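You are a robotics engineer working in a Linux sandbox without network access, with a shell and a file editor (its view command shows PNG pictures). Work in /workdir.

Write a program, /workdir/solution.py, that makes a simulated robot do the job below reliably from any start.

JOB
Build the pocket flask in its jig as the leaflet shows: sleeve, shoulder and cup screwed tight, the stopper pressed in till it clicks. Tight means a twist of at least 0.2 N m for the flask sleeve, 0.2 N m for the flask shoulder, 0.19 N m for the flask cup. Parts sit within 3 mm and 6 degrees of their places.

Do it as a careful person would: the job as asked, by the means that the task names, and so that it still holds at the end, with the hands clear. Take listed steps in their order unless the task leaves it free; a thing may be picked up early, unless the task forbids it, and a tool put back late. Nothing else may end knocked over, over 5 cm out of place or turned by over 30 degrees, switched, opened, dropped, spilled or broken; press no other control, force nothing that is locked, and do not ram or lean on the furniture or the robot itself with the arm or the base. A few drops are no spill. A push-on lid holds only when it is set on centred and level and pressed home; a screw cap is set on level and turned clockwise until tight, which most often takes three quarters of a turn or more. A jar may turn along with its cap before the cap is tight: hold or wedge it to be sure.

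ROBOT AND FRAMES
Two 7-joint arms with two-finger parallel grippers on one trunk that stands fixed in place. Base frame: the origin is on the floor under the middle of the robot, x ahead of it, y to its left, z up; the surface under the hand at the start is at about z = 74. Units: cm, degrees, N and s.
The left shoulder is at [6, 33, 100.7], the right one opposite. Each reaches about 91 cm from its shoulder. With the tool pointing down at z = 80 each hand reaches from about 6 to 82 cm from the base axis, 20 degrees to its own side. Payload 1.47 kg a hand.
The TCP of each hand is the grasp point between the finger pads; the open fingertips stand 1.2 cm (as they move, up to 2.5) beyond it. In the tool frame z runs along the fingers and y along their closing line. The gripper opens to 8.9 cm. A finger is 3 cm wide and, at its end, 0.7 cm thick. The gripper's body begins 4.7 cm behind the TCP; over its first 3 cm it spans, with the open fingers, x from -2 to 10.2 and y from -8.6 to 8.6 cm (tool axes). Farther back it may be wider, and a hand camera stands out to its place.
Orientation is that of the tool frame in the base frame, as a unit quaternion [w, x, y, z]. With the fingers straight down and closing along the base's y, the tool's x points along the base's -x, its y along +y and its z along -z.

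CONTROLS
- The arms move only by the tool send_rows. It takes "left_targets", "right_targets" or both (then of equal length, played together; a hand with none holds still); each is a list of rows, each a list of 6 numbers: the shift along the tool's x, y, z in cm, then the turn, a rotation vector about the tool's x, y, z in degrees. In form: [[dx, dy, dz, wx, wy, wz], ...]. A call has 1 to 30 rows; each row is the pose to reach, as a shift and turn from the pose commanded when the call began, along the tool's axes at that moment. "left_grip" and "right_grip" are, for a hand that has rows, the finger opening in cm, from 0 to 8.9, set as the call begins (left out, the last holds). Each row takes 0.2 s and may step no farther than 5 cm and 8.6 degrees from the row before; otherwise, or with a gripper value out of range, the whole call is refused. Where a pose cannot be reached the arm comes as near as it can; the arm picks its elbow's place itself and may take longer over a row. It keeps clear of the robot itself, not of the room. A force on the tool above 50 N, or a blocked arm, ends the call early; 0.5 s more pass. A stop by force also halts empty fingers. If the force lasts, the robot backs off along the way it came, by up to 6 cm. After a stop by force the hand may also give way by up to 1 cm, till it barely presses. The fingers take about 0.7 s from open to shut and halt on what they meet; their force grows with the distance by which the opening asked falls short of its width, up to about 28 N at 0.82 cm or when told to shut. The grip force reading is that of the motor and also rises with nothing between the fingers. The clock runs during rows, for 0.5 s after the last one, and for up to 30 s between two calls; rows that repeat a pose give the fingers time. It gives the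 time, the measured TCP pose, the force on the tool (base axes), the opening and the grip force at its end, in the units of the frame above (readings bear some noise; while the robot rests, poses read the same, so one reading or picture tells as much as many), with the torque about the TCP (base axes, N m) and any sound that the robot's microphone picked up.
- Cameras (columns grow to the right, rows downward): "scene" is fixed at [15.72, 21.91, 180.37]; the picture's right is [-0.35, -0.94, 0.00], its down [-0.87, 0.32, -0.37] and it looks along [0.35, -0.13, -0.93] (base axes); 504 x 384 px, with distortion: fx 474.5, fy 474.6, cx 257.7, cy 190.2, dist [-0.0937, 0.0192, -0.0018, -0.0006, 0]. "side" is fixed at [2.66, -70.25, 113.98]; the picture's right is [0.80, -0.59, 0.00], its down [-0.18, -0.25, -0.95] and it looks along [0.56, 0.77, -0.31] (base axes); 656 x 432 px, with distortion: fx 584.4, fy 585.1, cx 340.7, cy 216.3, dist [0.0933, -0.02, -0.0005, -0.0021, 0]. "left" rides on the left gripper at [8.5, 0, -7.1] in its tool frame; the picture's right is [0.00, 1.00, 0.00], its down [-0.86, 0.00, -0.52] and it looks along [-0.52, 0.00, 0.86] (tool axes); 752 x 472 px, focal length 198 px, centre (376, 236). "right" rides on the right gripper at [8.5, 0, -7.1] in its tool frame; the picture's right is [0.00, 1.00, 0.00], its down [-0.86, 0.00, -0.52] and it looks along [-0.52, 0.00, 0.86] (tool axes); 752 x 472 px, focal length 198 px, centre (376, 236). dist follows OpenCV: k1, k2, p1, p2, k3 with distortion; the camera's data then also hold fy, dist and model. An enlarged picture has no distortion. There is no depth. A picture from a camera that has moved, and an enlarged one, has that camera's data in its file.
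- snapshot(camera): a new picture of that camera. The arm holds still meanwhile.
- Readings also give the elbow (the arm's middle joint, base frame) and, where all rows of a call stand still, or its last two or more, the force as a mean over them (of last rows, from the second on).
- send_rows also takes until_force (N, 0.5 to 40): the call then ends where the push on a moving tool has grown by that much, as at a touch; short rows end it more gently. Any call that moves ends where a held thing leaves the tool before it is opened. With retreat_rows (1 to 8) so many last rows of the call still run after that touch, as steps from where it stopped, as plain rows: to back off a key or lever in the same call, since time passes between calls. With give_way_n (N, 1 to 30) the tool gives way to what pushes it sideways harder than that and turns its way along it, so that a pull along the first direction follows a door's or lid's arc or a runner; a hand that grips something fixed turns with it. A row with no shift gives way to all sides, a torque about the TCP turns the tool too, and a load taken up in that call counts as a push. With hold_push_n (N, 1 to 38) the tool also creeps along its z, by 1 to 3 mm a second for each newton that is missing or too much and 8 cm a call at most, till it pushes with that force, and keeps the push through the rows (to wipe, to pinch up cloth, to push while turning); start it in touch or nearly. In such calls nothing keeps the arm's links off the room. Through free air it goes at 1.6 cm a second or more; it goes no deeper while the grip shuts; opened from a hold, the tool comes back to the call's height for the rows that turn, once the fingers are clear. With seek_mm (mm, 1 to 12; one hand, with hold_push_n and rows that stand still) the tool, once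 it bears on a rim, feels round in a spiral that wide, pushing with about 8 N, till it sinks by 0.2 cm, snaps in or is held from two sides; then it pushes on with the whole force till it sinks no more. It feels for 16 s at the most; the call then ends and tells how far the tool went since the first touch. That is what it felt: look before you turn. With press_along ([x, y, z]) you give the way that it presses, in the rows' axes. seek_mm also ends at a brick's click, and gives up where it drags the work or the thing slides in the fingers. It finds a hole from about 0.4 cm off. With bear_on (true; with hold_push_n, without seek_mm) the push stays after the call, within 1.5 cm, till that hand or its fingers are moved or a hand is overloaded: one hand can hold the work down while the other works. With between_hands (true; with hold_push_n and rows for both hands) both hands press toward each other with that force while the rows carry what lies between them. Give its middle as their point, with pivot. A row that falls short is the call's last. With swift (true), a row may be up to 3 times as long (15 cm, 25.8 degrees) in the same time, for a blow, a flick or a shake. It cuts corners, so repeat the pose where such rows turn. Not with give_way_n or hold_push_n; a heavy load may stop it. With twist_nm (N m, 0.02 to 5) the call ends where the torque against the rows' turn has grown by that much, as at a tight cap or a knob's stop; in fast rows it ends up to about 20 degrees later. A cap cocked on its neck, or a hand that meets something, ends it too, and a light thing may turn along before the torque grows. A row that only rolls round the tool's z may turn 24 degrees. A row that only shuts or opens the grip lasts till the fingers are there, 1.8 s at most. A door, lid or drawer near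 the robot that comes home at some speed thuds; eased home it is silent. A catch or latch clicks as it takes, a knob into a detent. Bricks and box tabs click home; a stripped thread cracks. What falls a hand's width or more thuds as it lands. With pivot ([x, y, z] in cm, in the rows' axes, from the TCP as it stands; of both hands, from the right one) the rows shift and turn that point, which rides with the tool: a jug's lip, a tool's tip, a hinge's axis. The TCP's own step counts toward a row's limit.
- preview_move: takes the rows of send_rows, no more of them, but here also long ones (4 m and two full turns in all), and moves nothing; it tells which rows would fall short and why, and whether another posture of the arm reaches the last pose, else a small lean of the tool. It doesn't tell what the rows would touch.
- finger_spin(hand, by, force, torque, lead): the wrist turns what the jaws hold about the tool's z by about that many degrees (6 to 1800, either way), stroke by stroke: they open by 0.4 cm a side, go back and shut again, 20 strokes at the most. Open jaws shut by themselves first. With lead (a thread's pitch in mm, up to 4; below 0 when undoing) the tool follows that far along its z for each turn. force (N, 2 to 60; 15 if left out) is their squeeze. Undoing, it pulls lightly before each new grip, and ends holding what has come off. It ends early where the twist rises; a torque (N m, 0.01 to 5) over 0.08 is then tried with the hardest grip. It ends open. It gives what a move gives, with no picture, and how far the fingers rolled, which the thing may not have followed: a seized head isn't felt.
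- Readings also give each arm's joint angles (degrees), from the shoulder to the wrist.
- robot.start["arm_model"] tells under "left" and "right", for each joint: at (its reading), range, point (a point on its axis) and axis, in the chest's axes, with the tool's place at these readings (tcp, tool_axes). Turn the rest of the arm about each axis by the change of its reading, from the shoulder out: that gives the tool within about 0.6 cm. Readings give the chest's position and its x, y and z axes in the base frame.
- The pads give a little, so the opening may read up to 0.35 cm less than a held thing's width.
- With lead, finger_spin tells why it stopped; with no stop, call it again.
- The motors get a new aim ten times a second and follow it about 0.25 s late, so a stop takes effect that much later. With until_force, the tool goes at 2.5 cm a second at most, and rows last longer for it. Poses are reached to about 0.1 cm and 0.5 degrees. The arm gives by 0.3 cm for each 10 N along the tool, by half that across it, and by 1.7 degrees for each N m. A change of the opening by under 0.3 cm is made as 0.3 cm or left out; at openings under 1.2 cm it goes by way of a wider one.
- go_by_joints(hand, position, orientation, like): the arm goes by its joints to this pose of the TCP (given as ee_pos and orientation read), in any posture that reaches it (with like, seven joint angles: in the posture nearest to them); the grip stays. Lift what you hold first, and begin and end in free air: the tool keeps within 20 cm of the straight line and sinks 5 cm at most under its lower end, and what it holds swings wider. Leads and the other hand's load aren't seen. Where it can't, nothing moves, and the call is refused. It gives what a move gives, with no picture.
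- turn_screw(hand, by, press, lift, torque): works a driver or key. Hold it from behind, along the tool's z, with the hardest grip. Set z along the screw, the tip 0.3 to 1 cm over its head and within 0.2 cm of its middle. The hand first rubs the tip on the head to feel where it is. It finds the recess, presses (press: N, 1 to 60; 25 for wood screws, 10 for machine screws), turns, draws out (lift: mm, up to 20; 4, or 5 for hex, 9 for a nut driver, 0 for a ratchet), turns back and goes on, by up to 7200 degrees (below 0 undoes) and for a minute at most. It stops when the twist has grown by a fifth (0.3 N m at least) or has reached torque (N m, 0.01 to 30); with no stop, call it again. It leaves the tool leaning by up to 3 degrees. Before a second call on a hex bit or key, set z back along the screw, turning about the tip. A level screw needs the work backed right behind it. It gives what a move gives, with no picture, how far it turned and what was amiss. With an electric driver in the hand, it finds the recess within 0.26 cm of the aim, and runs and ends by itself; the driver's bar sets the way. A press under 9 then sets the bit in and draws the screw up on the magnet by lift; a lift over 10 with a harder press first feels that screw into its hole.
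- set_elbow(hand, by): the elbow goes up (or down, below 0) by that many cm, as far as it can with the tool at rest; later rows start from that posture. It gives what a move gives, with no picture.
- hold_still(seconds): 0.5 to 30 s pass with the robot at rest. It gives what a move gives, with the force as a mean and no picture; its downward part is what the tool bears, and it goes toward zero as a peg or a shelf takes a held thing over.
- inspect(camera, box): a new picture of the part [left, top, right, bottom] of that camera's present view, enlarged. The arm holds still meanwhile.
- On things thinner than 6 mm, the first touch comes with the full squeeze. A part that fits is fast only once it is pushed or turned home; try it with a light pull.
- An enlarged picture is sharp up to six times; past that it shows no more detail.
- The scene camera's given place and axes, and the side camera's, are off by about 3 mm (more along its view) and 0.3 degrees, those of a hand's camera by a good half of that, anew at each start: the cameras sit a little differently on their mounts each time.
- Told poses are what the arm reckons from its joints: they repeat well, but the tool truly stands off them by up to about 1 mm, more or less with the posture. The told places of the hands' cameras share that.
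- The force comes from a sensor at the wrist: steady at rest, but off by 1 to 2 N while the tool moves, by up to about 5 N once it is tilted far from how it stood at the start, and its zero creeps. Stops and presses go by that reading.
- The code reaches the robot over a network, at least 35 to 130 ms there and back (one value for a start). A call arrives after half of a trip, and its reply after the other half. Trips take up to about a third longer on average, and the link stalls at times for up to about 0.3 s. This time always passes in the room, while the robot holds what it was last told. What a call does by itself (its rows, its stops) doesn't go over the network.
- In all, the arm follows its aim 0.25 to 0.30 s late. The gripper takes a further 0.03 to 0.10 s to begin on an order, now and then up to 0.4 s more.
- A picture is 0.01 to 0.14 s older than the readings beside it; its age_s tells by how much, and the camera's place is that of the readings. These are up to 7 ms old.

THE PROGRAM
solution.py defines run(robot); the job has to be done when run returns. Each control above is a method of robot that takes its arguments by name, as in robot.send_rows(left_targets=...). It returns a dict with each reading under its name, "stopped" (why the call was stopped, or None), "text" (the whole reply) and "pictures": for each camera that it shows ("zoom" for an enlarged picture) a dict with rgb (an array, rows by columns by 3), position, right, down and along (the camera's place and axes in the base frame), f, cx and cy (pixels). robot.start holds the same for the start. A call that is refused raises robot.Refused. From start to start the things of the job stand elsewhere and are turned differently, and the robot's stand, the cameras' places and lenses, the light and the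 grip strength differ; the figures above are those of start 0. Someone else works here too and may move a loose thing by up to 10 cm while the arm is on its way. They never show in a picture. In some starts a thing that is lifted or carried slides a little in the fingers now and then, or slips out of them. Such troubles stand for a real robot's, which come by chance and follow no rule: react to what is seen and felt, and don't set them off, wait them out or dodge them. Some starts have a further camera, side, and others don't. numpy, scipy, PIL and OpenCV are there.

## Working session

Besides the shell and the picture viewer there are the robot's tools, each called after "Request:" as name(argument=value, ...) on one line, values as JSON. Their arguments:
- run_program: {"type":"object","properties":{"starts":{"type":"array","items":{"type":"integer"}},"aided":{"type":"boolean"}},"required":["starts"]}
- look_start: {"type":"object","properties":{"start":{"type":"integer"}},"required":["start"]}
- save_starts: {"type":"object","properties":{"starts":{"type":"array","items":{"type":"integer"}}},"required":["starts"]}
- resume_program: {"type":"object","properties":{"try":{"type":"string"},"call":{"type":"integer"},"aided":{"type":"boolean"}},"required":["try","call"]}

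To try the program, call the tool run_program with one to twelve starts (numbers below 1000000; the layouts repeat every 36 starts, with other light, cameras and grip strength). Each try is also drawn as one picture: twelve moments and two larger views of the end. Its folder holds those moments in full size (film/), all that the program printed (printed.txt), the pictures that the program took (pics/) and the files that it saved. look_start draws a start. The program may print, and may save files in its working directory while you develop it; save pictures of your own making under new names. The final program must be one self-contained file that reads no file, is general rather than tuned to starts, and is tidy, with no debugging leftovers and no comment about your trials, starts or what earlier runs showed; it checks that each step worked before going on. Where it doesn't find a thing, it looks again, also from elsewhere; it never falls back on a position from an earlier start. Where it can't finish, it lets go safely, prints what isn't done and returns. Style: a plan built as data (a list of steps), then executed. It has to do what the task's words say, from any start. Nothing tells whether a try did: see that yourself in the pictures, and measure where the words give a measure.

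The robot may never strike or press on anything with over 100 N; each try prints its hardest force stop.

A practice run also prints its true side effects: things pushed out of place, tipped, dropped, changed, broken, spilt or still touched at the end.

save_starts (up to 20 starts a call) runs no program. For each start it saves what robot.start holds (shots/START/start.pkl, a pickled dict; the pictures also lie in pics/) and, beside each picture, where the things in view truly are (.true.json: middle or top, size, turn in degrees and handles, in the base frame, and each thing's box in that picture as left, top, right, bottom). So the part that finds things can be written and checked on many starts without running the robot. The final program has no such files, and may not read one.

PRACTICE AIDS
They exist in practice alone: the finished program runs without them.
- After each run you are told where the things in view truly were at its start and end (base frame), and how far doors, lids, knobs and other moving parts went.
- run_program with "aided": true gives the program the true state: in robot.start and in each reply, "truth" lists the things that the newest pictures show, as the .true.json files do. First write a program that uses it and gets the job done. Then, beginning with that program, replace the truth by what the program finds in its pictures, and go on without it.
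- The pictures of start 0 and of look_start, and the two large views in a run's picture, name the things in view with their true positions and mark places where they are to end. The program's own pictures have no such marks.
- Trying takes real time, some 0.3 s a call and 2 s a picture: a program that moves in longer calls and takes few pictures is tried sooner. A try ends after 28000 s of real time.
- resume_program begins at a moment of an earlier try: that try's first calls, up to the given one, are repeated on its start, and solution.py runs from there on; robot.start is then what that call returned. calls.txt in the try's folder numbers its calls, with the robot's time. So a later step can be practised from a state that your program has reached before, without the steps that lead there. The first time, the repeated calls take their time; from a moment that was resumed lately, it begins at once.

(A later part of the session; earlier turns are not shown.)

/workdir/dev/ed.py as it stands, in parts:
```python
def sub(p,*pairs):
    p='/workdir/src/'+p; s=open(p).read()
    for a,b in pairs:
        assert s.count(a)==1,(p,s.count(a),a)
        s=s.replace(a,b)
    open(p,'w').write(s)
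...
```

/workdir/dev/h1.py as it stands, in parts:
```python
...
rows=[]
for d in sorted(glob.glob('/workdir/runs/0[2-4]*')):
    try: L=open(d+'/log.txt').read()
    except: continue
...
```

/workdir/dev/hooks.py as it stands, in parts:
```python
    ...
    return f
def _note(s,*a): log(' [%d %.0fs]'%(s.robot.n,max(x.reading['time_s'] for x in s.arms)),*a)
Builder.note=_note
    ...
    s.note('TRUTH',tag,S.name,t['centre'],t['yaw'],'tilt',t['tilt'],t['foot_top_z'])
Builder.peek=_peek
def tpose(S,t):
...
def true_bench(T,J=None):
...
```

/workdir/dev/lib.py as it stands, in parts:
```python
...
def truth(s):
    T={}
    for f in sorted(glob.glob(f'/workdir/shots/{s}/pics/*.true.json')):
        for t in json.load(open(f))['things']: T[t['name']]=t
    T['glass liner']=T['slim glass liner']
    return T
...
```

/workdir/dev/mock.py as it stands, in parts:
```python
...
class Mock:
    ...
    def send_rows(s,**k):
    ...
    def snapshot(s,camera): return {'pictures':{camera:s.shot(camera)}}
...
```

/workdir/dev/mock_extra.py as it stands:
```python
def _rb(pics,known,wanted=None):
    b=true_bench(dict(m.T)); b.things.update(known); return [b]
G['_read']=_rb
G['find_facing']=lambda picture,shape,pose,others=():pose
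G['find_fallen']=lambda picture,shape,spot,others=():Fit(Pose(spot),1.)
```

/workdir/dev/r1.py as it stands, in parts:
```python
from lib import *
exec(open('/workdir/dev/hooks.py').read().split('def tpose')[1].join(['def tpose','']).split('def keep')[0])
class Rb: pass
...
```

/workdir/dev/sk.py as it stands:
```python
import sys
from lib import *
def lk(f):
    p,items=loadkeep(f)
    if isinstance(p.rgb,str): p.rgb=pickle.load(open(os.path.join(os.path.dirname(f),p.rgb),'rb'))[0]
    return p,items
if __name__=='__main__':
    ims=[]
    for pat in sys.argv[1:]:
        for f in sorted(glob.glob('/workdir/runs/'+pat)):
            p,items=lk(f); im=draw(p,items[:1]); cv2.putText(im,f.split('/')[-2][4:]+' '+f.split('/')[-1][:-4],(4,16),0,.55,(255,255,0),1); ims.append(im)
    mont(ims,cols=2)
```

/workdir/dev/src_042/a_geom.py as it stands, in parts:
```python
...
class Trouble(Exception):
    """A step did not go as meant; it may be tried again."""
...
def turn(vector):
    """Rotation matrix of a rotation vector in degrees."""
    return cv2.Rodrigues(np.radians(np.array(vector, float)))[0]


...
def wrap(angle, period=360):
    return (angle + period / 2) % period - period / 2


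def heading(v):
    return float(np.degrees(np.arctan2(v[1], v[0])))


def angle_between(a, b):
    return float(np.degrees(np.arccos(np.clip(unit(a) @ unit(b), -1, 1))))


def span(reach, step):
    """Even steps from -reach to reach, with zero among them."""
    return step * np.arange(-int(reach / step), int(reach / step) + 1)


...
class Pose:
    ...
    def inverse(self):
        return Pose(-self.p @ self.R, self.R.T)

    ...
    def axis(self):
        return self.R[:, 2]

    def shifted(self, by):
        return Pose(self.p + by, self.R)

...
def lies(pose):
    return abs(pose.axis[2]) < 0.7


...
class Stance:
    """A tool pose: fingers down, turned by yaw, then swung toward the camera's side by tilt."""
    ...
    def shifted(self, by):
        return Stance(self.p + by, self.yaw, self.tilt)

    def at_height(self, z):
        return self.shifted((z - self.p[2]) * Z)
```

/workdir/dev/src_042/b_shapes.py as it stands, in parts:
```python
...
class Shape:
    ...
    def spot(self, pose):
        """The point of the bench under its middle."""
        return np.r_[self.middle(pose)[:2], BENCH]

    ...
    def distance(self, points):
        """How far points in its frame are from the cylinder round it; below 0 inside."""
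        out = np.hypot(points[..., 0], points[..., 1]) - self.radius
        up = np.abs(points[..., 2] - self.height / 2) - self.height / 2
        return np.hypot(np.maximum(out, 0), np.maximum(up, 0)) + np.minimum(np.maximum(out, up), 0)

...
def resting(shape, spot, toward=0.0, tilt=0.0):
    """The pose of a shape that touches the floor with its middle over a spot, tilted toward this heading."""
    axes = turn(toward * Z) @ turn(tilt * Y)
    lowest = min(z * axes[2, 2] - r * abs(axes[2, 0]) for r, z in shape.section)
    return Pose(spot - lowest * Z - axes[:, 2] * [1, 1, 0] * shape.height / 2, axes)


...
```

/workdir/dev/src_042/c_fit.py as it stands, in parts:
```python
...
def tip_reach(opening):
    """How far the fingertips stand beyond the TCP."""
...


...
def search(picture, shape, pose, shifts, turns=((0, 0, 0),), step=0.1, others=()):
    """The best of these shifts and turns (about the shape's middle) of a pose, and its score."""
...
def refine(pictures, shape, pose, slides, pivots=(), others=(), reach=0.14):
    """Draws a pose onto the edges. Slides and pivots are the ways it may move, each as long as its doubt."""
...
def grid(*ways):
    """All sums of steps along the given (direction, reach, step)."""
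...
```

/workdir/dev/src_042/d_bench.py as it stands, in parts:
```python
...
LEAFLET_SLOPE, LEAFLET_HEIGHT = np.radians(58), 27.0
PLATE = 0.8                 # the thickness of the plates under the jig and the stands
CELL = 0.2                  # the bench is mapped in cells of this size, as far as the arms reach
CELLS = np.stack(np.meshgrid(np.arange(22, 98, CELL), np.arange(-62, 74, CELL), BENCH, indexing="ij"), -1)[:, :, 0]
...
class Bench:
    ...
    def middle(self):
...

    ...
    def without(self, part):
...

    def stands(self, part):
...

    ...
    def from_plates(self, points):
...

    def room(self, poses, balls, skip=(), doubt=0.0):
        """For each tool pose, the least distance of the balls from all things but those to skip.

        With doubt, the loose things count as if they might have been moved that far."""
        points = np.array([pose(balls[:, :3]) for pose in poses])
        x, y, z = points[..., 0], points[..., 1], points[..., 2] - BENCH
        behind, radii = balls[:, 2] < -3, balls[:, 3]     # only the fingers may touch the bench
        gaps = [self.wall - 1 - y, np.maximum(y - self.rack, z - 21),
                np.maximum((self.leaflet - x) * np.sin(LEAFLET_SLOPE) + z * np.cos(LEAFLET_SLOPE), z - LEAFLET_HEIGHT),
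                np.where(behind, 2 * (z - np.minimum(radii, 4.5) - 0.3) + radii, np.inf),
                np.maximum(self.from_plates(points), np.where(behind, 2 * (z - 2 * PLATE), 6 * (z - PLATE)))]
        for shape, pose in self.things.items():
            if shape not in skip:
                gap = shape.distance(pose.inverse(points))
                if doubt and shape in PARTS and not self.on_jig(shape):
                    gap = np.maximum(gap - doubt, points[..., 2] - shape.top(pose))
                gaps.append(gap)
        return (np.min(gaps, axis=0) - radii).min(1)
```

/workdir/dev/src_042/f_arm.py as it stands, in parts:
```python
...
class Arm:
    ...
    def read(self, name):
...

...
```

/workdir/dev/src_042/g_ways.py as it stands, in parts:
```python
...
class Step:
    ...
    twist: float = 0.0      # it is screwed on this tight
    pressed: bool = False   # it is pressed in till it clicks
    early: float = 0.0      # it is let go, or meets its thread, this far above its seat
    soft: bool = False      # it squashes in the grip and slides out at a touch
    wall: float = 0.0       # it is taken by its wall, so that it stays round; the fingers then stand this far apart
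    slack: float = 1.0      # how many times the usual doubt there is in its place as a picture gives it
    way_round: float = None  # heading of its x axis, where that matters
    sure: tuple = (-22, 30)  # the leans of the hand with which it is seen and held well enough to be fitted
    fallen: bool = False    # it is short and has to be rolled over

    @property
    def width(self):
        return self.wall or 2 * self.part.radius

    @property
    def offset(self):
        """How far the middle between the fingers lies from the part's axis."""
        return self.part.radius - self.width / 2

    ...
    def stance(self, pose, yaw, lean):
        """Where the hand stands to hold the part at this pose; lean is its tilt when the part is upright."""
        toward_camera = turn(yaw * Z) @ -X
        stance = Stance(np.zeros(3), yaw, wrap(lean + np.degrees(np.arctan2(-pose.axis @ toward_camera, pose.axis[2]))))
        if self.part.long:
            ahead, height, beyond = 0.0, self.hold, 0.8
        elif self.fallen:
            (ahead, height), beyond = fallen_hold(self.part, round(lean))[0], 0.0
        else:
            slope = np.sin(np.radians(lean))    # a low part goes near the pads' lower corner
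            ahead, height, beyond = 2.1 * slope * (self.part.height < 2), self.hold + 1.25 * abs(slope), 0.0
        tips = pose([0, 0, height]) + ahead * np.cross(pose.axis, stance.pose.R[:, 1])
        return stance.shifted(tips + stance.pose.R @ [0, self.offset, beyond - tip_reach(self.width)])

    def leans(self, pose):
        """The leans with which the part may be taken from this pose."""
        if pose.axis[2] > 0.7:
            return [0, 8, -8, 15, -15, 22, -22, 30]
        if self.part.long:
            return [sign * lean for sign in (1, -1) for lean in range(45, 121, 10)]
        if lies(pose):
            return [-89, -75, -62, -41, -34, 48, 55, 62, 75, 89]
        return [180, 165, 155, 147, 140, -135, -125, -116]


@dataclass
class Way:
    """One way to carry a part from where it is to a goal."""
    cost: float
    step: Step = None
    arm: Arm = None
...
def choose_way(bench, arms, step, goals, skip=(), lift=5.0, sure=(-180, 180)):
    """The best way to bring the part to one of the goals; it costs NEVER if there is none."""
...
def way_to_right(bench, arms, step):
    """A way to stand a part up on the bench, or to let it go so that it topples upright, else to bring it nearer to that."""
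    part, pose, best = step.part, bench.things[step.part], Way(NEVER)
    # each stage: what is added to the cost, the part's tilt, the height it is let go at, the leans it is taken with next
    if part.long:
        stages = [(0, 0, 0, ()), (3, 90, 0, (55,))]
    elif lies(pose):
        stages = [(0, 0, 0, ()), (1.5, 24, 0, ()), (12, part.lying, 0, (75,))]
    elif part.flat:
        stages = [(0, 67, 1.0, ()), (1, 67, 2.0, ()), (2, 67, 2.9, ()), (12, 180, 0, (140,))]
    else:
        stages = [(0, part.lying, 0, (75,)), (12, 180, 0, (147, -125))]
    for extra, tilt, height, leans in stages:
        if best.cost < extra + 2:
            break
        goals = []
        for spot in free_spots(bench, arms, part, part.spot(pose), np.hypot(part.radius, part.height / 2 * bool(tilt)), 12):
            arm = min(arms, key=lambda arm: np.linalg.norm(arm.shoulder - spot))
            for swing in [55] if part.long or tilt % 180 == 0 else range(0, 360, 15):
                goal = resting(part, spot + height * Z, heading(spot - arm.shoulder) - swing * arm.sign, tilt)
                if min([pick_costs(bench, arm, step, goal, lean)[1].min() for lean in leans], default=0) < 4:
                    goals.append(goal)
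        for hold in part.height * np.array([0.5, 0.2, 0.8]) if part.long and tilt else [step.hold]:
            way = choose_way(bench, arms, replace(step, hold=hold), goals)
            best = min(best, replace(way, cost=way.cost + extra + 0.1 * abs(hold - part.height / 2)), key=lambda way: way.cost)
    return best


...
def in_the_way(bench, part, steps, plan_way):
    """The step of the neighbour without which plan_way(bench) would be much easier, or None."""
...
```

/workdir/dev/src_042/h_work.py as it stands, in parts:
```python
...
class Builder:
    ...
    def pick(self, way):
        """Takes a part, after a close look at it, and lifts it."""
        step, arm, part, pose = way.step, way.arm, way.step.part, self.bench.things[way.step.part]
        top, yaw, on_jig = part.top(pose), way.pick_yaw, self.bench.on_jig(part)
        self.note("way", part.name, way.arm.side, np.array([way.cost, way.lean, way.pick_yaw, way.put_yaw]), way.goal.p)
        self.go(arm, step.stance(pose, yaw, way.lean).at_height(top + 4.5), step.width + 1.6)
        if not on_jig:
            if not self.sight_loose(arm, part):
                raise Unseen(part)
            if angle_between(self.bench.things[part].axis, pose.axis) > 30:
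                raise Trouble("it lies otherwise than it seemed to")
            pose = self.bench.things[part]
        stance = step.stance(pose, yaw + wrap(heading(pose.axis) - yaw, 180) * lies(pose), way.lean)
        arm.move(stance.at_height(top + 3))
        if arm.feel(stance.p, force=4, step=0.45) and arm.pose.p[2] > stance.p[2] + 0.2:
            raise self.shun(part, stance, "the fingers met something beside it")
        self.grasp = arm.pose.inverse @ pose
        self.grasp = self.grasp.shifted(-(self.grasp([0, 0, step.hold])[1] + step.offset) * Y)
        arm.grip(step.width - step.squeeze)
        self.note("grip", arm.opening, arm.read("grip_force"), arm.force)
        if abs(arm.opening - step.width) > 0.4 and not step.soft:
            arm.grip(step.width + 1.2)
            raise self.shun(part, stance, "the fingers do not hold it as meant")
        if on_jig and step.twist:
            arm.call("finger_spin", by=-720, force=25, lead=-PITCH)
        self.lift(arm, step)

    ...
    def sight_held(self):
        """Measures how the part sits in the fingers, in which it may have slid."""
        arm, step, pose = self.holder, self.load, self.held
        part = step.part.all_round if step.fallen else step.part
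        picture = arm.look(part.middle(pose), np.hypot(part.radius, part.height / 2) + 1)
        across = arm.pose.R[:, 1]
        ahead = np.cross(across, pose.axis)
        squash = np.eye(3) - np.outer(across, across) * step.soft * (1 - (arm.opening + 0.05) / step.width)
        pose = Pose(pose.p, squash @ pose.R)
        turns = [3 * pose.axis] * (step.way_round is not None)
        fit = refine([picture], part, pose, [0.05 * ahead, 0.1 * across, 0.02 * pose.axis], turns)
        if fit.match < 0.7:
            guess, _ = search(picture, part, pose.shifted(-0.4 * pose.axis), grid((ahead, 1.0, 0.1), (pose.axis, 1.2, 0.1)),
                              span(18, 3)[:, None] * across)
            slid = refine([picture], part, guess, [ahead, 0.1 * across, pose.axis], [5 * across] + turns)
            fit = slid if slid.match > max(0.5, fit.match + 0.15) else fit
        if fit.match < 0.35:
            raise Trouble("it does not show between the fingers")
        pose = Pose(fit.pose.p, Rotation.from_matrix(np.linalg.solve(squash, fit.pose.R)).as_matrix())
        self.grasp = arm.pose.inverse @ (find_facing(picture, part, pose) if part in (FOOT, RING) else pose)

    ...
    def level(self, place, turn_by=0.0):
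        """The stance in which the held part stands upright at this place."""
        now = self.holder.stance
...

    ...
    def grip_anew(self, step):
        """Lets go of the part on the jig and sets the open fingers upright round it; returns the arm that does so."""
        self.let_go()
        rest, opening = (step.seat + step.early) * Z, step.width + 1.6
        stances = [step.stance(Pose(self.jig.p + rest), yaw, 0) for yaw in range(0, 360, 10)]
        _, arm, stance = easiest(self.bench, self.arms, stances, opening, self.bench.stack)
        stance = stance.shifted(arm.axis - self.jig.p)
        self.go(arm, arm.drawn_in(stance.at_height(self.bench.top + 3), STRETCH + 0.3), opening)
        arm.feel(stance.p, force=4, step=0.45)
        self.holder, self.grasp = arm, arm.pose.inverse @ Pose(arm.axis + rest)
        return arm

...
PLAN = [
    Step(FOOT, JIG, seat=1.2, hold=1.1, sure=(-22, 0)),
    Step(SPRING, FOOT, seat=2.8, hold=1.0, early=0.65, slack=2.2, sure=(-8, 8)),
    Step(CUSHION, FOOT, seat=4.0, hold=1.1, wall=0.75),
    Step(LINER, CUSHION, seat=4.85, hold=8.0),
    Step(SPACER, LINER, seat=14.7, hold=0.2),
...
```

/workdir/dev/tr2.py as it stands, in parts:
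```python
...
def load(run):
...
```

Request:
resume_program(try="042_start325", call=261, aided=true)

```text
start 325: the program ran to its end; ended at 686 s after 1 calls; force stops 1, the hardest at 50 N; side effects: none; picture: runs/045_start325/film.png
truly, at the start (base frame, cm): flask foot middle [49.6, -11.4, 75.6], turned -8.0 degrees; foot spring middle [56.1, -28.3, 74.8], turned 163.0 degrees; liner cushion middle [51.7, 20.1, 75.1], turned -35.0 degrees; slim glass liner middle [61.1, 24.2, 80.2], turned -171.0 degrees; spacer ring middle [51.7, 42.7, 74.6], turned 50.0 degrees; neck seal middle [64.7, -3.4, 74.4], turned 57.0 degrees; carrying ring middle [72.5, -20.6, 76.3], turned -90.0 degrees; inner beaker middle [48.1, -28.0, 75.3], turned -140.0 degrees; flask sleeve middle [53.5, 5.2, 76.9], turned -175.0 degrees; flask shoulder middle [75.2, -1.2, 76.0], turned 68.0 degrees; flask stopper middle [77.6, 12.7, 75.3], turned 115.0 degrees; flask cup middle [64.9, -11.9, 76.0], turned 9.0 degrees
truly, at the end (base frame, cm): flask foot middle [66.5, 4.0, 76.8], turned -31.0 degrees; foot spring middle [66.5, 4.0, 77.6], turned 168.0 degrees; liner cushion middle [66.5, 4.0, 79.1], turned -38.0 degrees; slim glass liner middle [66.6, 4.1, 85.1], turned -172.0 degrees; spacer ring middle [66.5, 4.0, 89.3], turned 51.0 degrees; neck seal middle [66.5, 4.1, 91.2], turned 43.0 degrees; carrying ring middle [72.5, -20.6, 76.3], turned -90.0 degrees; inner beaker middle [48.1, -28.0, 75.3], turned -140.0 degrees; flask sleeve middle [66.5, 4.0, 84.1], turned -131.0 degrees; flask shoulder middle [75.2, -1.2, 76.0], turned 68.0 degrees; flask stopper middle [77.6, 12.7, 75.3], turned 115.0 degrees; flask cup middle [64.9, -11.9,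 76.0], turned 9.0 degrees; leaflet middle [94.8, 12.8, 87.3], turned -98.0 degrees; sealed retail pack middle [105.5, -26.0, 84.5], turned -88.0 degrees
time_s: 686.2
left_ee_pos: [45.96, 37.02, 102.99]
left_orientation: [-0.002, -0.707, 0.707, -0.001]
left_force: [0.1, -0.1, 0.2]
left_mean force: [-0.03, -0.25, 0.23]
left_torque: [0.03, 0.0, -0.02]
left_gripper_width: 8.89
left_grip_force: 0.1
left_joint angles: [-4.1, -14.8, -1.6, 121.9, -0.1, 73.0, -95.7]
left_elbow: [3.61, 33.0, 130.4]
right_ee_pos: [74.98, -1.82, 77.37]
right_orientation: [-0.11, 0.803, 0.564, 0.156]
right_force: [0.3, 0.1, 0.6]
right_mean force: [0.25, 0.09, 0.37]
right_torque: [0.06, 0.01, -0.01]
right_gripper_width: 7.35
right_grip_force: 0.3
right_joint angles: [-6.0, 79.5, 61.7, 53.1, -51.0, 56.0, -34.8]
right_elbow: [35.59, -31.51, 103.61]
right joints allow a turn about the tool's z of: [230.0, -140.0]
chest position: [-0.0, 0.01, 100.68]
chest axes: [[1.0, 0.0, 0.0], [0.0, 1.0, 0.0], [0.0, 0.0, 1.0]]
stops so far: 1, the hardest at 50 N
{'name': 'flask shoulder', 'centre': [75.2, -1.2, 76.0], 'size': [5.8, 5.8, 4.0], 'yaw': 68.0, 'tilt': 0, 'foot_top_z': [74.0, 78.0]}
```

```bash
cd /workdir && python3 - <<'P'
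import re,glob,json,numpy as np
L=[l.split() for l in open('runs/042_start325/calls.txt')]
pics={int(f.split('/')[-1][:3]):f for f in sorted(glob.glob('runs/042_start325/pics/*.json'))}
prev=0; out=[]
for l in L:
    n,t,name=int(l[0]),float(l[1]),l[3]
    if 55<=n<=261 and name!='snapshot':
        s='%d:%s%.1f'%(n,{'send_rows':'','inspect':'I','snapshot':'S','go_by_joints':'J','finger_spin':'F'}[name],t-prev)
        if name=='inspect':
            k=[m for m in pics if m in(n,)]
            s='\n%d:I'%n+(str(np.round(json.load(open(pics[k[0]]))['position']).astype(int).tolist())+pics[k[0]][-9:-5] if k else '')
        out.append(s)
    prev=t
print(' '.join(out))
P
```

```text
55:5.0 56:9.6 
57:I 58:1.3 59:2.4 60:1.6 61:1.6 62:2.8 
63:I 
64:I 65:2.6 66:1.8 67:1.6 68:2.7 69:1.7 70:1.6 
71:I 72:3.9 73:2.7 
74:I 75:1.2 76:1.6 77:1.8 78:1.6 79:3.5 80:1.6 
81:I 
82:I[68, 2, 92]zoom 83:1.7 84:2.6 85:1.6 86:1.4 
87:I 88:7.1 89:1.4 90:4.0 91:9.9 
92:I 93:1.3 94:1.8 95:1.8 96:1.6 97:2.6 98:1.2 
99:I 
100:I 101:2.3 102:2.0 103:1.6 104:1.6 
105:I 106:12.3 
107:I 108:1.3 109:3.8 110:1.6 111:1.6 112:2.4 
113:I 
114:I 115:2.1 116:2.8 117:1.6 118:2.2 
119:I 120:4.4 121:7.5 
122:I 123:1.2 124:1.8 125:2.0 126:1.6 127:3.7 
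128:I 
129:I 130:2.1 131:4.4 132:1.5 133:1.7 
134:I 135:4.7 136:3.6 137:8.7 
138:I 139:5.3 140:3.6 141:8.4 
142:I 143:1.9 144:3.2 145:1.8 146:1.7 147:5.9 148:2.6 
149:I 150:1.3 151:4.1 152:1.6 153:1.6 154:13.6 155:1.4 156:1.6 
157:I[69, 2, 103]zoom 158:1.3 159:2.8 160:1.8 161:1.6 162:2.4 
163:I[72, -3, 101]zoom 
164:I 165:2.1 166:3.8 167:3.8 168:3.8 169:3.1 170:1.6 171:1.8 172:4.7 173:1.5 174:2.8 175:F46.7 176:1.4 177:1.8 
178:I 179:6.0 180:6.5 181:10.4 
182:I 183:1.3 184:1.6 185:1.0 186:1.6 187:2.9 188:1.4 
189:I 190:2.4 191:7.0 
192:I 193:1.4 194:4.0 195:1.6 196:1.6 197:1.4 198:J1.7 199:5.6 200:6.4 201:2.8 
202:I 203:8.1 
204:I 205:8.2 206:1.8 208:2.0 210:2.1 212:2.6 214:1.8 216:2.0 218:6.6 219:7.1 220:J1.4 221:1.6 222:1.9 224:2.1 226:2.1 228:2.4 230:1.8 232:2.0 234:10.1 235:7.1 
236:I 237:6.5 238:3.6 
239:I[67, 14, 103]zoom 240:4.7 241:1.6 242:1.6 243:1.6 244:2.9 245:1.2 
246:I 
247:I[57, 29, 111]left 248:2.1 249:1.6 250:1.2 251:1.2 252:1.6 253:1.6 254:1.6 
255:I[46, 4, 111]left 256:11.0 257:1.4 258:6.8 
259:I 260:1.3 261:3.1
```

```bash
cd /workdir && cat > solution.py <<'E'
from PIL import Image
def run(robot):
    print([l for l in robot.start["text"].split("\n") if l.startswith(("right","stop","left_ee"))])
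    r=robot.snapshot(camera="right"); Image.fromarray(r["pictures"]["right"]["rgb"]).save("a.png")
    for t in r.get("truth") or []:
        if "seal" in t["name"]: print(t)
    for g in (4.6,4.0,3.4,2.3):
        r=robot.send_rows(right_targets=[[0]*6]*4,right_grip=g)
        print(g,r["stopped"],r["right_ee_pos"],r["right_force"],r["right_gripper_width"],r["right_grip_force"])
    r=robot.snapshot(camera="right"); Image.fromarray(r["pictures"]["right"]["rgb"]).save("b.png")
E
```

```text
(no output)
```

Request:
resume_program(try="042_start325", call=184, aided=true)

```text
start 325: the program ran to its end; ended at 516 s after 6 calls; force stops 0; side effects: flask seal is still touched; picture: runs/046_start325/film.png
truly, at the start (base frame, cm): flask foot middle [49.6, -11.4, 75.6], turned -8.0 degrees; foot spring middle [56.1, -28.3, 74.8], turned 163.0 degrees; liner cushion middle [51.7, 20.1, 75.1], turned -35.0 degrees; slim glass liner middle [61.1, 24.2, 80.2], turned -171.0 degrees; spacer ring middle [51.7, 42.7, 74.6], turned 50.0 degrees; neck seal middle [64.7, -3.4, 74.4], turned 57.0 degrees; carrying ring middle [72.5, -20.6, 76.3], turned -90.0 degrees; inner beaker middle [48.1, -28.0, 75.3], turned -140.0 degrees; flask sleeve middle [53.5, 5.2, 76.9], turned -175.0 degrees; flask shoulder middle [75.2, -1.2, 76.0], turned 68.0 degrees; flask stopper middle [77.6, 12.7, 75.3], turned 115.0 degrees; flask cup middle [64.9, -11.9, 76.0], turned 9.0 degrees
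truly, at the end (base frame, cm): flask foot middle [66.5, 4.0, 76.8], turned -31.0 degrees; foot spring middle [66.5, 4.0, 77.6], turned 168.0 degrees; liner cushion middle [66.5, 4.0, 79.1], turned -38.0 degrees; slim glass liner middle [66.6, 4.1, 85.1], turned -172.0 degrees; spacer ring middle [66.5, 4.0, 89.3], turned 51.0 degrees; neck seal middle [65.0, -3.4, 74.4], turned 57.0 degrees; carrying ring middle [72.5, -20.6, 76.3], turned -90.0 degrees; inner beaker middle [48.1, -28.0, 75.3], turned -140.0 degrees; flask sleeve middle [66.5, 4.0, 84.1], turned -131.0 degrees; flask shoulder middle [75.2, -1.2, 76.0], turned 68.0 degrees; flask stopper middle [77.6, 12.7, 75.3], turned 115.0 degrees; flask cup middle [64.9, -11.9, 76.0], turned 9.0 degrees; leaflet middle [94.8, 12.8, 87.3], turned -98.0 degrees; temperature probe middle [63.7, -46.4, 74.7], turned 0.0 degrees
['left_ee_pos: [45.94, 36.99, 102.92]', 'right_ee_pos: [64.65, -3.42, 77.09]', 'right_orientation: [0.102, -0.637, 0.76, 0.084]', 'right_force: [0.0, 0.0, 1.6]', 'right_mean force: [-0.02, -0.24, 1.32]', 'right_torque: [0.03, 0.02, 0.02]', 'right_gripper_width: 5.28', 'right_grip_force: 0.2', 'right_joint angles: [3.4, 47.9, 25.6, 88.8, -8.9, 38.7, 126.5]', 'right_elbow: [30.69, -29.31, 116.81]', "right joints allow a turn about the tool's z of: [80.0, -330.0]"]
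{'name': 'neck seal', 'centre': [64.7, -3.4, 74.4], 'size': [3.7, 3.7, 0.9], 'yaw': 57.0, 'tilt': 0, 'foot_top_z': [74.0, 74.9]}
4.6 None [64.55, -3.39, 77.16] [-1.5, 0.0, 4.0] 4.65 1.3
4.0 None [64.52, -3.41, 77.23] [-2.8, -0.7, 5.3] 3.99 1.7
3.4 None [64.61, -3.41, 77.27] [-3.0, -1.1, 6.3] 3.46 2.4
2.3 stopped in row 4 (right hand): the held thing left the tool; the commanded pose is now the measured one [64.66, -3.47, 77.64] [-1.1, -0.4, 2.6] 2.27 0.1
```

```bash
cd /workdir/dev && nproc && cat mock.py | cut -c1-240 && cat c1.py | head -20 | cut -c1-200
```

```text
2
# ideal robot with stubbed sight: exercises the logic and watches elbows, wrists and clearances
import sys,os,pickle,json,glob,time,numpy as np
_d='/tmp/mock'+os.environ.get('MK',''); os.makedirs(_d,exist_ok=True); os.chdir(_d)
G={}; exec(compile(open('/workdir/solution.py').read(),'solution.py','exec'),G); globals().update({k:v for k,v in G.items() if k[0]!='_'})
def truth(s):
    T={}
    for f in sorted(glob.glob(f'/workdir/shots/{s}/pics/*.true.json')):
        for t in json.load(open(f))['things']: T[t['name']]=t
    return T
class Mock:
    class Refused(Exception): pass
    def __init__(s,n):
        s.start=pickle.load(open(f'/workdir/shots/{n}/start.pkl','rb')); s.T=truth(n); s.start['truth']=list(s.T.values()); s.r={k:v for k,v in s.start.items() if k!='pictures'}
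        s.arm={h:Arm(s,h) for h in('left','right')}; s.pose={h:a.pose for h,a in s.arm.items()}; s.j={h:np.array(s.start[h+'_joint angles']) for h in s.arm}
        s.rows=0; s.swings=0; s.worst=dict(elbow=-99,q6=99,margin=99,miss=0,gap=99); s.where={}; s.n=0
        s.wall=s.T['carrying ring']['centre'][1]+24.6+54
    def out(s,**k):
        s.n+=1
        for h,p in s.pose.items():
            x,y,z,w=Rotation.from_matrix(p.R).as_quat(); s.r[h+'_ee_pos']=p.p.tolist(); s.r[h+'_orientation']=[w,x,y,z]; s.r[h+'_joint angles']=s.j[h].tolist()
        return {**s.r,'stopped':None,**k}
    def bad(s,key,v,sign):
        if sign*v>sign*s.worst[key]:
            s.worst[key]=round(float(v),1); f=sys._getframe(2); names=[]
            while f:
                if f.f_code.co_filename=='solution.py' and f.f_code.co_name not in('call','send','follow','move','run','build','fit'): names.append(f.f_code.co_name)
                if 'step' in f.f_locals and hasattr(f.f_locals['step'],'part'): part=f.f_locals['step'].part.name.split()[-1]; names.append('') if 0 else None; s.part=part
                f=f.f_back
            s.where[key]=getattr(s,'part','')+':'+'/'.join(names[:2])
    def send_rows(s,**k):
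        h='left' if 'left_targets' in k else 'right'; p0=s.pose[h]; rows=k[h+'_targets']; assert 1<=len(rows)<=30; last=p0; c=s.arm[h].chain
        o='right' if h=='left' else 'left'
        for r in rows:
            p=p0@Pose(np.array(r[:3]),turn(r[3:])); d=last.inverse@p
            assert np.linalg.norm(d.p)<=5 and np.linalg.norm(Rotation.from_matrix(d.R).as_rotvec(degrees=True))<=8.6,('row too long',d.p)
            last=p; j=s.j[h]=c.track(s.j[h],p); t,pts,_=c.forward(j); s.rows+=1
            if h=='left': s.bad('elbow',pts[3][1]-s.wall,1)
            s.bad('q6',abs(j[5]),-1); s.bad('margin',np.minimum(j-c.range[:,0],c.range[:,1]-j).min(),-1); s.bad('miss',np.linalg.norm(t.p-p.p),1)
            A=p(HB[:,:3]); B=s.pose[o](HB[:,:3]); gap=(np.linalg.norm(A[:,None]-B,axis=-1)-HB[:,3]-HB[:,3:]).min(); s.bad('gap',gap,-1)
            if gap<3 and os.environ.get('V'): print(s.n,h,p.p.round(0),p.axis.round(1),s.pose[o].p.round(0),s.pose[o].axis.round(1),round(gap,1))
        s.pose[h]=last
        if h+'_grip' in k:
            g=k[h+'_grip']; s.r[h+'_gripper_width']=g+.9 if all(np.allclose(r,0,atol=1e-6) for r in rows) and g<s.r[h+'_gripper_width']-2 else g
        return s.out(**({'heard':'snap'} if k.get('hold_push_n',0)>20 else {}))
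    def go_by_joints(s,hand,position,orientation,like=None):
        w,x,y,z=orientation; s.pose[hand]=Pose(np.array(position),Rotation.from_quat([x,y,z,w]).as_matrix()); s.j[hand]=s.arm[hand].chain.track(np.array(like,float),s.pose[hand]); s.swings+=1; return s.out()
    def finger_spin(s,hand,**k): return s.out(**{'stopped':'the twist at the wrist rose','fingers rolled':530})
    def shot(s,h):
        if h not in s.pose: return dict(rgb=np.zeros((8,8,3),np.uint8))
        A=CAMERA_AXES@s.pose[h].R.T; return dict(rgb=np.zeros((472,752,3),np.uint8),right=A[0],down=A[1],along=A[2],f=198,cx=376,cy=236)
    def snapshot(s,camera): return {'pictures':{camera:s.shot(camera)}}
    def inspect(s,camera,box): assert 0<=box[0]<box[2]<=752 and 0<=box[1]<box[3]<=472,box; return {'pictures':{'zoom':s.shot(camera)}}
G["print"]=lambda *a,**k:print(*a,**k) if k else None
HB=hand_balls(6)[::12]; HB=np.r_[HB,hand_balls(6)[-5:]]
G['search']=lambda picture,shape,pose,*a,**k:(pose,1.); G['refine']=lambda pictures,shape,pose,*a,**k:Fit(pose,1.); G['keep']=lambda *a:None
if os.path.exists('/workdir/dev/mock_extra.py'): exec(open('/workdir/dev/mock_extra.py').read())
for n in map(int,sys.argv[1:]):
    open('log.txt','w'); m=Mock(n); t=time.time(); G['run'](m)
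    print(n,'calls',m.n,'rows',m.rows,'swings',m.swings,'%.0fs'%(time.time()-t),' '.join(f'{k} {v}({m.where[k]})' if {'elbow':v>-13,'q6':v<12,'margin':v<5,'miss':v>.3,'gap':v<4}[k] else '' for k,v in m.worst.items()),' '.join('%s:%s'%(l.spl
from lib import *
import pickle,json,glob
class R: pass
seen={}
for n in range(36):
    r=R(); r.start=pickle.load(open(f'/workdir/shots/{n}/start.pkl','rb')); T={}
    for f in sorted(glob.glob(f'/workdir/shots/{n}/pics/*.true.json')):
        for t in json.load(open(f))['things']: T[t['name']]=t
    J=np.r_[np.array(T['carrying ring']['centre'][:2])+[-6.05,24.6],74]; key=tuple(J[:2].round())
    if key in seen: seen[key][0]+=1; continue
    arms=[Arm(r,'left'),Arm(r,'right')]; b=Bench({JIG:Pose(J)},J[1]+54,J[1]-49,J[0]+21); arms[0].outermost=b.wall-13.5
    out=[]
    for up in range(0,360,20):
        opts=list(product((25,-25,18,-18,12,-12,6,-6),(0,20,-20,40,-40)))
        st=[Stance(J+17.45*Z,up+180*(t<0)+o,t) for t,o in opts]; st=[s.shifted(s.pose.R@[1.5*np.sign(s.tilt),0,-2.54]) for s in st]
        ex=np.array([(25-abs(t))/8+(o/25)**2 for t,o in opts]); c,a,s=easiest(b,arms,st,0,[JIG],ex); t,o=opts[[x is s for x in st].index(True)]
        out.append('X' if c>50 else '.' if (abs(t),o)==(25,0) else '%d/%d'%(abs(t),o))
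    seen[key]=[1,' '.join(out)]
for k in sorted(seen): print([int(x) for x in k],*seen[k])
```

```bash
cd /workdir && cat dev/ed.py; grep -n "width" src/*.py | cut -c1-190; grep -n "yaws_for" src/*.py | cut -c1-170
```

```text
def sub(p,*pairs):
    p='/workdir/src/'+p; s=open(p).read()
    for a,b in pairs:
        assert s.count(a)==1,(p,s.count(a),a)
        s=s.replace(a,b)
    open(p,'w').write(s)
def between(p,a,b,new):
    p='/workdir/src/'+p; s=open(p).read(); i=s.index(a); j=s.index(b,i) if b else len(s)
    open(p,'w').write(s[:i]+new+s[j:])
src/c_fit.py:129:    for width in (reach, 0.09, 0.06, 0.05):
src/c_fit.py:136:            offsets = span(max(width / scale, 2.0) + 0.5, 0.5)
src/c_fit.py:141:            rank = peaks * here / (here + 0.02) / (1 + (offsets[1:-1] * scale / width * 1.5) ** 2)
src/c_fit.py:150:        noise = width / 4
src/f_arm.py:70:        return self.read("gripper_width")
src/g_ways.py:41:    def width(self):
src/g_ways.py:47:        return self.part.radius - self.width / 2
src/g_ways.py:51:        """How much narrower than its width the fingers are set."""
src/g_ways.py:70:        return stance.shifted(tips + stance.pose.R @ [0, self.offset, beyond - tip_reach(self.width)])
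src/g_ways.py:123:    costs = stance_costs(bench, arm, picks, step.width + 1.6, bench.stack if bench.on_jig(step.part) else [step.part], 5)
src/g_ways.py:143:        second = stance_costs(bench, arm, puts, step.width + 1, [step.part, *skip], lift) + [rate * abs(put.tilt) for put in puts]
src/g_ways.py:255:        cost, _, stance = easiest(bench, [arm], [step.stance(goal, yaw, lean) for yaw in yaws_for(goal, lean)], step.width + 1.2)
src/h_work.py:206:        self.go(arm, step.stance(pose, yaw, way.lean).at_height(top + 4.5), step.width + 1.6)
src/h_work.py:219:        arm.grip(step.width - step.squeeze)
src/h_work.py:221:        if abs(arm.opening - step.width) > 0.4 and not step.soft:
src/h_work.py:222:            arm.grip(step.width + 1.2)
src/h_work.py:241:        squash = np.eye(3) - np.outer(across, across) * step.soft * (1 - (arm.opening + 0.05) / step.width)
src/h_work.py:259:            arm.grip(step.width + 0.02)     # it springs back and slides down between the fingers
src/h_work.py:260:        arm.grip(step.width + 1.2)
src/h_work.py:421:        rest, opening = (step.seat + step.early) * Z, step.width + 1.6
src/h_work.py:518:        if arm and (step.soft or arm.opening > step.width - 0.6):
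src/g_ways.py:95:def yaws_for(pose, lean, level=0.7):
src/g_ways.py:121:    yaws = yaws_for(pose, lean)
src/g_ways.py:139:        ends = [(yaw, goal) for goal in goals for yaw in yaws_for(goal, lean, level=0.99)]
src/g_ways.py:255:        cost, _, stance = easiest(bench, [arm], [step.stance(goal, yaw, lean) for yaw in yaws_for(goal, lean)], step.width + 1.2)
```

```bash
cd /workdir && python3 - <<'P'
import sys; sys.path.insert(0,'dev')
from ed import *
sub('g_ways.py',
('''    fallen: bool = False    # it is short and has to be rolled over
''','''    fallen: bool = False    # it is short and has to be rolled over
    endwise: float = 0.0    # it lies and is taken by its ends, with the hand turned by so much from its axis
'''),
('''        return self.wall or 2 * self.part.radius

''','''        return self.part.height if self.endwise else self.wall or 2 * self.part.radius

    @property
    def gap(self):
        """The opening with which the fingers come down round the part."""
        return self.width + (2.8 if self.endwise else 1.6)

'''),
("        return self.part.radius - self.width / 2\n","        return self.wall and self.part.radius - self.wall / 2\n"),
('''        toward_camera = turn(yaw * Z) @ -X
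''','''        if self.endwise:
            stance, radius = Stance(self.part.middle(pose), yaw, lean), self.part.radius
            return stance.shifted((min(2.2 - radius, radius - 0.9) - tip_reach(self.width)) * stance.pose.axis)
        toward_camera = turn(yaw * Z) @ -X
'''),
('''        if pose.axis[2] > 0.7:
            return [0, 8, -8, 15, -15, 22, -22, 30]
''','''        if pose.axis[2] > 0.7 or self.endwise:
            return [0, 8, -8, 15, -15, 22, -22, 30]
'''),
('''        return [180, 165, 155, 147, 140, -135, -125, -116]
''','''        return [180, 165, 155, 147, 140, -135, -125, -116]

    def yaws(self, pose, lean, level=0.7):
        """The yaws at which the fingers close on the part as meant; all, if it stands at least so level."""
        if abs(pose.axis[2]) < level:
            return np.array([heading(pose.axis) + (self.endwise or 180 * (lean > 0))])
        return np.arange(0, 360, 10.0)
'''),
('''def yaws_for(pose, lean, level=0.7):
    """The yaws at which the fingers close across the part's axis; all, if that stands at least so level."""
    return np.array([heading(pose.axis) + 180 * (lean > 0)]) if abs(pose.axis[2]) < level else np.arange(0, 360, 10.0)


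''',''),
("yaws = yaws_for(pose, lean)","yaws = step.yaws(pose, lean)"),
("for yaw in yaws_for(goal, lean, level=0.99)]","for yaw in step.yaws(goal, lean, level=0.99)]"),
("for yaw in yaws_for(goal, lean)], step.width + 1.2)","for yaw in step.yaws(goal, lean)], step.gap - 0.4)"),
("picks, step.width + 1.6, bench","picks, step.gap, bench"),
("puts, step.width + 1, [","puts, step.gap - 0.6, ["),
('''        for hold in part.height * np.array([0.5, 0.2, 0.8]) if part.long and tilt else [step.hold]:
            way = choose_way(bench, arms, replace(step, hold=hold), goals)
            best = min(best, replace(way, cost=way.cost + extra + 0.1 * abs(hold - part.height / 2)), key=lambda way: way.cost)
''','''        grips = [replace(step, hold=share * part.height) for share in (0.5, 0.2, 0.8)] if part.long and tilt else [step]
        if step.fallen and lies(pose) and tilt == part.lying:
            grips += [replace(step, hold=part.height / 2, fallen=False, endwise=side) for side in (90, -90)]
        for grip in grips:
            way = choose_way(bench, arms, grip, goals)
            way.cost += extra + 0.1 * abs(grip.hold - part.height / 2)
            best = min(best, way, key=lambda way: way.cost)
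'''))
sub('h_work.py',
(".at_height(top + 4.5), step.width + 1.6)",".at_height(top + 4.5), step.gap)"),
("            arm.grip(step.width + 1.2)\n            raise","            arm.grip(step.gap - 0.4)\n            raise"),
("        arm.grip(step.width + 1.2)\n        self.holder","        arm.grip(step.gap - 0.4)\n        self.holder"),
('''        rest, opening = (step.seat + step.early) * Z, step.width + 1.6
''','''        rest = (step.seat + step.early) * Z
'''),
("stances, opening, self.bench.stack)","stances, step.gap, self.bench.stack)"),
("STRETCH + 0.3), opening)","STRETCH + 0.3), step.gap)"),
('''            if angle_between(self.bench.things[part].axis, pose.axis) > 30:
                raise Trouble("it lies otherwise than it seemed to")
            pose = self.bench.things[part]
        stance = step.stance(pose, yaw + wrap(heading(pose.axis) - yaw, 180) * lies(pose), way.lean)
''','''            if angle_between(self.bench.things[part].axis, pose.axis) > 30:
                raise Trouble("it lies otherwise than it seemed to")
            pose = self.bench.things[part]
        stance = step.stance(pose, yaw + wrap(heading(pose.axis) + step.endwise - yaw, 180) * lies(pose), way.lean)
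'''),
('''        across = arm.pose.R[:, 1]
        ahead = np.cross(across, pose.axis)
''','''        across = arm.pose.R[:, 1]
        pivot = across * (part is not SPRING)   # its coils would also fit farther off, so it may only slide lengthwise
        ahead = np.cross(pivot, pose.axis)
'''),
("span(18, 3)[:, None] * across)","span(18, 3)[:, None] * pivot)"),
("[5 * across] + turns","[5 * pivot] + turns"))
sub('d_bench.py',
('''PLATE = 0.8                 # the thickness of the plates under the jig and the stands
''','''PLATE = 0.8                 # the thickness of the plates under the jig and the stands
'''),
('''        gaps = [self.wall''','''        over_screws = np.interp(z - PLATE, [-1, 0, 0.05, 0.6, 0.9, 100], [-6, 0, 0.3, 0.5, 1.8, 200])   # fingers sink as they shut
        gaps = [self.wall'''),
("6 * (z - PLATE)))]","over_screws))]"))
P
cat > dev/mc.py <<'E'
# how often a part that has fallen can be stood up, as planned
from lib import *
exec(open('/workdir/dev/hooks.py').read().split('def _note')[1].split('Builder.peek=_peek')[1])
import collections
class R: pass
rng=np.random.default_rng(int(sys.argv[1])); mode=sys.argv[2]; res=collections.defaultdict(list)
names=sys.argv[4].split(',') if len(sys.argv)>4 else None
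for trial in range(int(sys.argv[3])):
    n=rng.integers(36); r=R(); r.start=pickle.load(open(f'/workdir/shots/{n}/start.pkl','rb')); b=true_bench(truth(n)); J=b.things[JIG].p
    arms=[Arm(r,'left'),Arm(r,'right')]; arms[0].outermost=b.wall-13.5
    k=rng.choice([i for i,s in enumerate(PLAN) if s.part is not RING and (not names or s.part.name.split()[-1] in names)]); S=PLAN[k].part
    for s in PLAN[:k]: b.things[s.part]=Pose(J+s.seat*Z)
    b.things[BOSS]=Pose(J+[6.05,-23.55,0]); home=b.things.pop(S)
    for _ in range(200):
        tilt=180 if (S.flat or rng.random()<.25) and not S.long and S is not SPRING else S.lying
        if mode=='plate':
            a=90*rng.integers(4); d=turn(a*Z)@X; spot=J+d*(5.6+S.radius*(1 if tilt==180 else .8))+np.cross(Z,d)*rng.uniform(-6,6); h=a+rng.choice([90,-90])+rng.normal()*8
        else: spot=home.p*[1,1,0]+74*Z; spot=spot+(J-spot)*rng.uniform(0,1.2)+np.r_[rng.normal(size=2)*7,0]; h=rng.uniform(0,360)
        p=resting(S,spot,h,tilt); pts=p([[0,0,z] for z in np.linspace(0,S.height,5)])
        if min(sh.distance(q.inverse(pts)).min() for sh,q in b.things.items())>S.radius and b.from_plates(pts[None]).min()>S.radius*.6 and b.front+1<spot[0]<b.leaflet+2 and spot[1]<b.wall-3: break
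    else: continue
    b.things[S]=p; step=replace(PLAN[k],wall=0.,soft=S in(CUSHION,SEAL),fallen=not S.long); out=[]; t0=time.time()
    for move in range(4):
        if b.stands(S): break
        pw=lambda b:way_to_right(b,arms,step); w=pw(b); o=w.cost>8 and in_the_way(b,S,PLAN[k:],pw)
        if o: b=b.without(o.part); out.append('room'); w=pw(b)
        if not w.arm: out.append('NONE'); break
        out.append('%s%.0f'%('E' if w.step.endwise else '',w.cost))
        b.things[S]=resting(S,S.spot(w.goal)) if S.flat and lies(w.goal) else w.goal
    ok=b.stands(S); res[S.name].append(ok)
    if not ok or len(out)>2 or any('E' in o for o in out): print('ok ' if ok else 'BAD',n,S.name,'J',J[:2].round(),'rel',(spot-J)[:2].round(1),'h %.0f'%wrap(h),tilt,out,'%.0fs'%(time.time()-t0),flush=True)
print({k.split()[-1]:'%d/%d'%(sum(v),len(v)) for k,v in res.items()})
E
cd dev; (timeout 560 python3 mc.py 1 plate 45 shoulder,stopper,beaker,cup,sleeve > /tmp/mc1.txt 2>&1 &  timeout 560 python3 mc.py 2 any 70 > /tmp/mc2.txt 2>&1; wait); cat /tmp/mc1.txt /tmp/mc2.txt | cut -c1-170
```

```text
ok  31 flask stopper J [56. -6.] rel [-0.6  6.9] h -178 90 ['E22', '5'] 3s
ok  11 flask cup J [51.  4.] rel [-1.5  7.8] h 177 90 ['E21', '5'] 3s
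ok  13 inner beaker J [51.  4.] rel [-0.3  7.4] h 167 90 ['E21', '4'] 3s
ok  27 flask shoulder J [61. -1.] rel [-7.9  1.2] h -91 108 ['E21', '4'] 5s
ok  22 flask shoulder J [61.  9.] rel [-7.9 -1.6] h -90 108 ['E21', '4'] 2s
ok  2 flask shoulder J [66. -6.] rel [2.9 7.9] h 178 108 ['E21', '6'] 2s
BAD 6 inner beaker J [61. 14.] rel [ 7.8 -0.9] h 94 180 ['NONE'] 3s
ok  20 flask stopper J [61. -1.] rel [-6.9  4.7] h -100 90 ['E22', '4'] 4s
ok  14 flask shoulder J [66.  9.] rel [-7.9 -0.9] h -86 108 ['E22', '4'] 3s
ok  31 inner beaker J [56. -6.] rel [-7.4 -1.2] h 87 90 ['E22', '3'] 3s
ok  35 inner beaker J [51.  4.] rel [-7.4  0.1] h -78 90 ['E22', '3'] 3s
ok  29 inner beaker J [66. -1.] rel [-7.4  1.3] h -84 90 ['E22', '3'] 3s
ok  34 flask shoulder J [56. -1.] rel [-7.9  1.7] h 89 108 ['E22', '4'] 3s
ok  21 flask cup J [56.  4.] rel [-7.8  0.7] h 101 90 ['E22', '5'] 3s
ok  8 flask cup J [61. 14.] rel [7.8 1.6] h -102 90 ['E26', '3'] 3s
ok  34 inner beaker J [56. -1.] rel [ 7.8 -1.5] h 68 180 ['19', '3', '3'] 9s
ok  32 flask cup J [56.  4.] rel [-7.8 -0.4] h 85 90 ['E21', '3'] 3s
ok  25 inner beaker J [66. -1.] rel [5.4 7.4] h 176 90 ['E21', '4'] 6s
ok  7 inner beaker J [56. 14.] rel [-7.4 -5.3] h 92 90 ['E21', '4'] 2s
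ok  23 flask shoulder J [66. -1.] rel [0.8 7.9] h -177 108 ['E21', '5'] 3s
ok  16 flask shoulder J [66.  9.] rel [5.  7.9] h -177 108 ['E20', '5'] 3s
{'stopper': '6/6', 'beaker': '10/11', 'cup': '11/11', 'sleeve': '8/8', 'shoulder': '9/9'}
ok  31 flask shoulder J [56. -6.] rel [-11.8 -26.1] h 178 108 ['E20', '5'] 3s
ok  26 flask shoulder J [61.  4.] rel [ -1.9 -21. ] h 169 108 ['E20', '5'] 3s
ok  9 foot spring J [56.  4.] rel [  4.4 -11.1] h -4 90 ['room', 'E25', '5'] 5s
ok  5 liner cushion J [56.  4.] rel [15.9 -1.7] h -64 90 ['room', 'E21', '3'] 4s
ok  8 flask stopper J [61. 14.] rel [-3.   9.4] h 5 90 ['E21', '3'] 3s
ok  21 foot spring J [56.  4.] rel [18.5 -9. ] h -77 90 ['E22', '5'] 3s
ok  16 inner beaker J [66.  9.] rel [16.7  1.5] h -147 90 ['E23', '5'] 2s
ok  7 flask stopper J [56. 14.] rel [ 1.5 10.5] h 170 90 ['E22', '5'] 2s
{'cushion': '10/10', 'beaker': '7/7', 'spring': '10/10', 'seal': '6/6', 'ring': '6/6', 'shoulder': '6/6', 'cup': '2/2', 'liner': '6/6', 'sleeve': '7/7', 'stopper': '7/7',
```

```bash
cd /workdir/dev && cat > h2.py <<'E'
from sk import *
import re
np.set_printoptions(precision=2,suppress=True,linewidth=200)
out=[]
for d in sorted(glob.glob('/workdir/runs/0[2-4]*')):
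    try: L=open(d+'/log.txt').read()
    except: continue
    seen=set()
    for f,n,mv in re.findall(r'fit (k\d+_(\d+)_foot_spring_sight_held) moved \[([^\]]*)\]',L):
        if n in seen: continue
        seen.add(n); pic,items=lk(d+'/'+f+'.pkl'); pose=items[0][1].shifted(-np.array(mv.split(),float)); row=[]
        for slide in (0,0.3,0.6):
            p0=pose.shifted(slide*pose.axis); across=pic.tool.R[:,1]; pivot=across*0; ahead=pivot; part=SPRING
            fit=refine([pic],part,p0,[0.05*ahead,0.1*across,0.02*p0.axis],[])
            if fit.match<0.7:
                guess,_=search(pic,part,p0.shifted(-0.4*p0.axis),grid((ahead,1.0,0.1),(p0.axis,1.2,0.1)),span(18,3)[:,None]*pivot)
                slid=refine([pic],part,guess,[ahead,0.1*across,p0.axis],[5*pivot]); fit=slid if slid.match>max(.5,fit.match+.15) else fit
            row+=[(fit.pose.p-pose.p)@pose.axis,fit.match]
            if not slide: y=(fit.pose.p-pose.p)@across
        out.append(row+[y])
out=np.array(out); print(len(out)); print(np.percentile(out,[0,5,25,50,75,95,100],axis=0))
E
python3 h2.py
```

```text
66
[[-0.39  0.73 -0.39  0.63 -0.39  0.71 -0.04]
 [-0.07  0.77 -0.14  0.76 -0.14  0.78 -0.03]
 [-0.03  0.83 -0.09  0.83 -0.09  0.83 -0.01]
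 [-0.02  0.85 -0.02  0.86 -0.02  0.87  0.  ]
 [-0.    0.89  0.01  0.89  0.01  0.89  0.01]
 [ 0.01  0.93  0.2   0.93  0.1   0.93  0.03]
 [ 0.03  0.95  0.22  0.95  0.58  0.95  0.03]]
```

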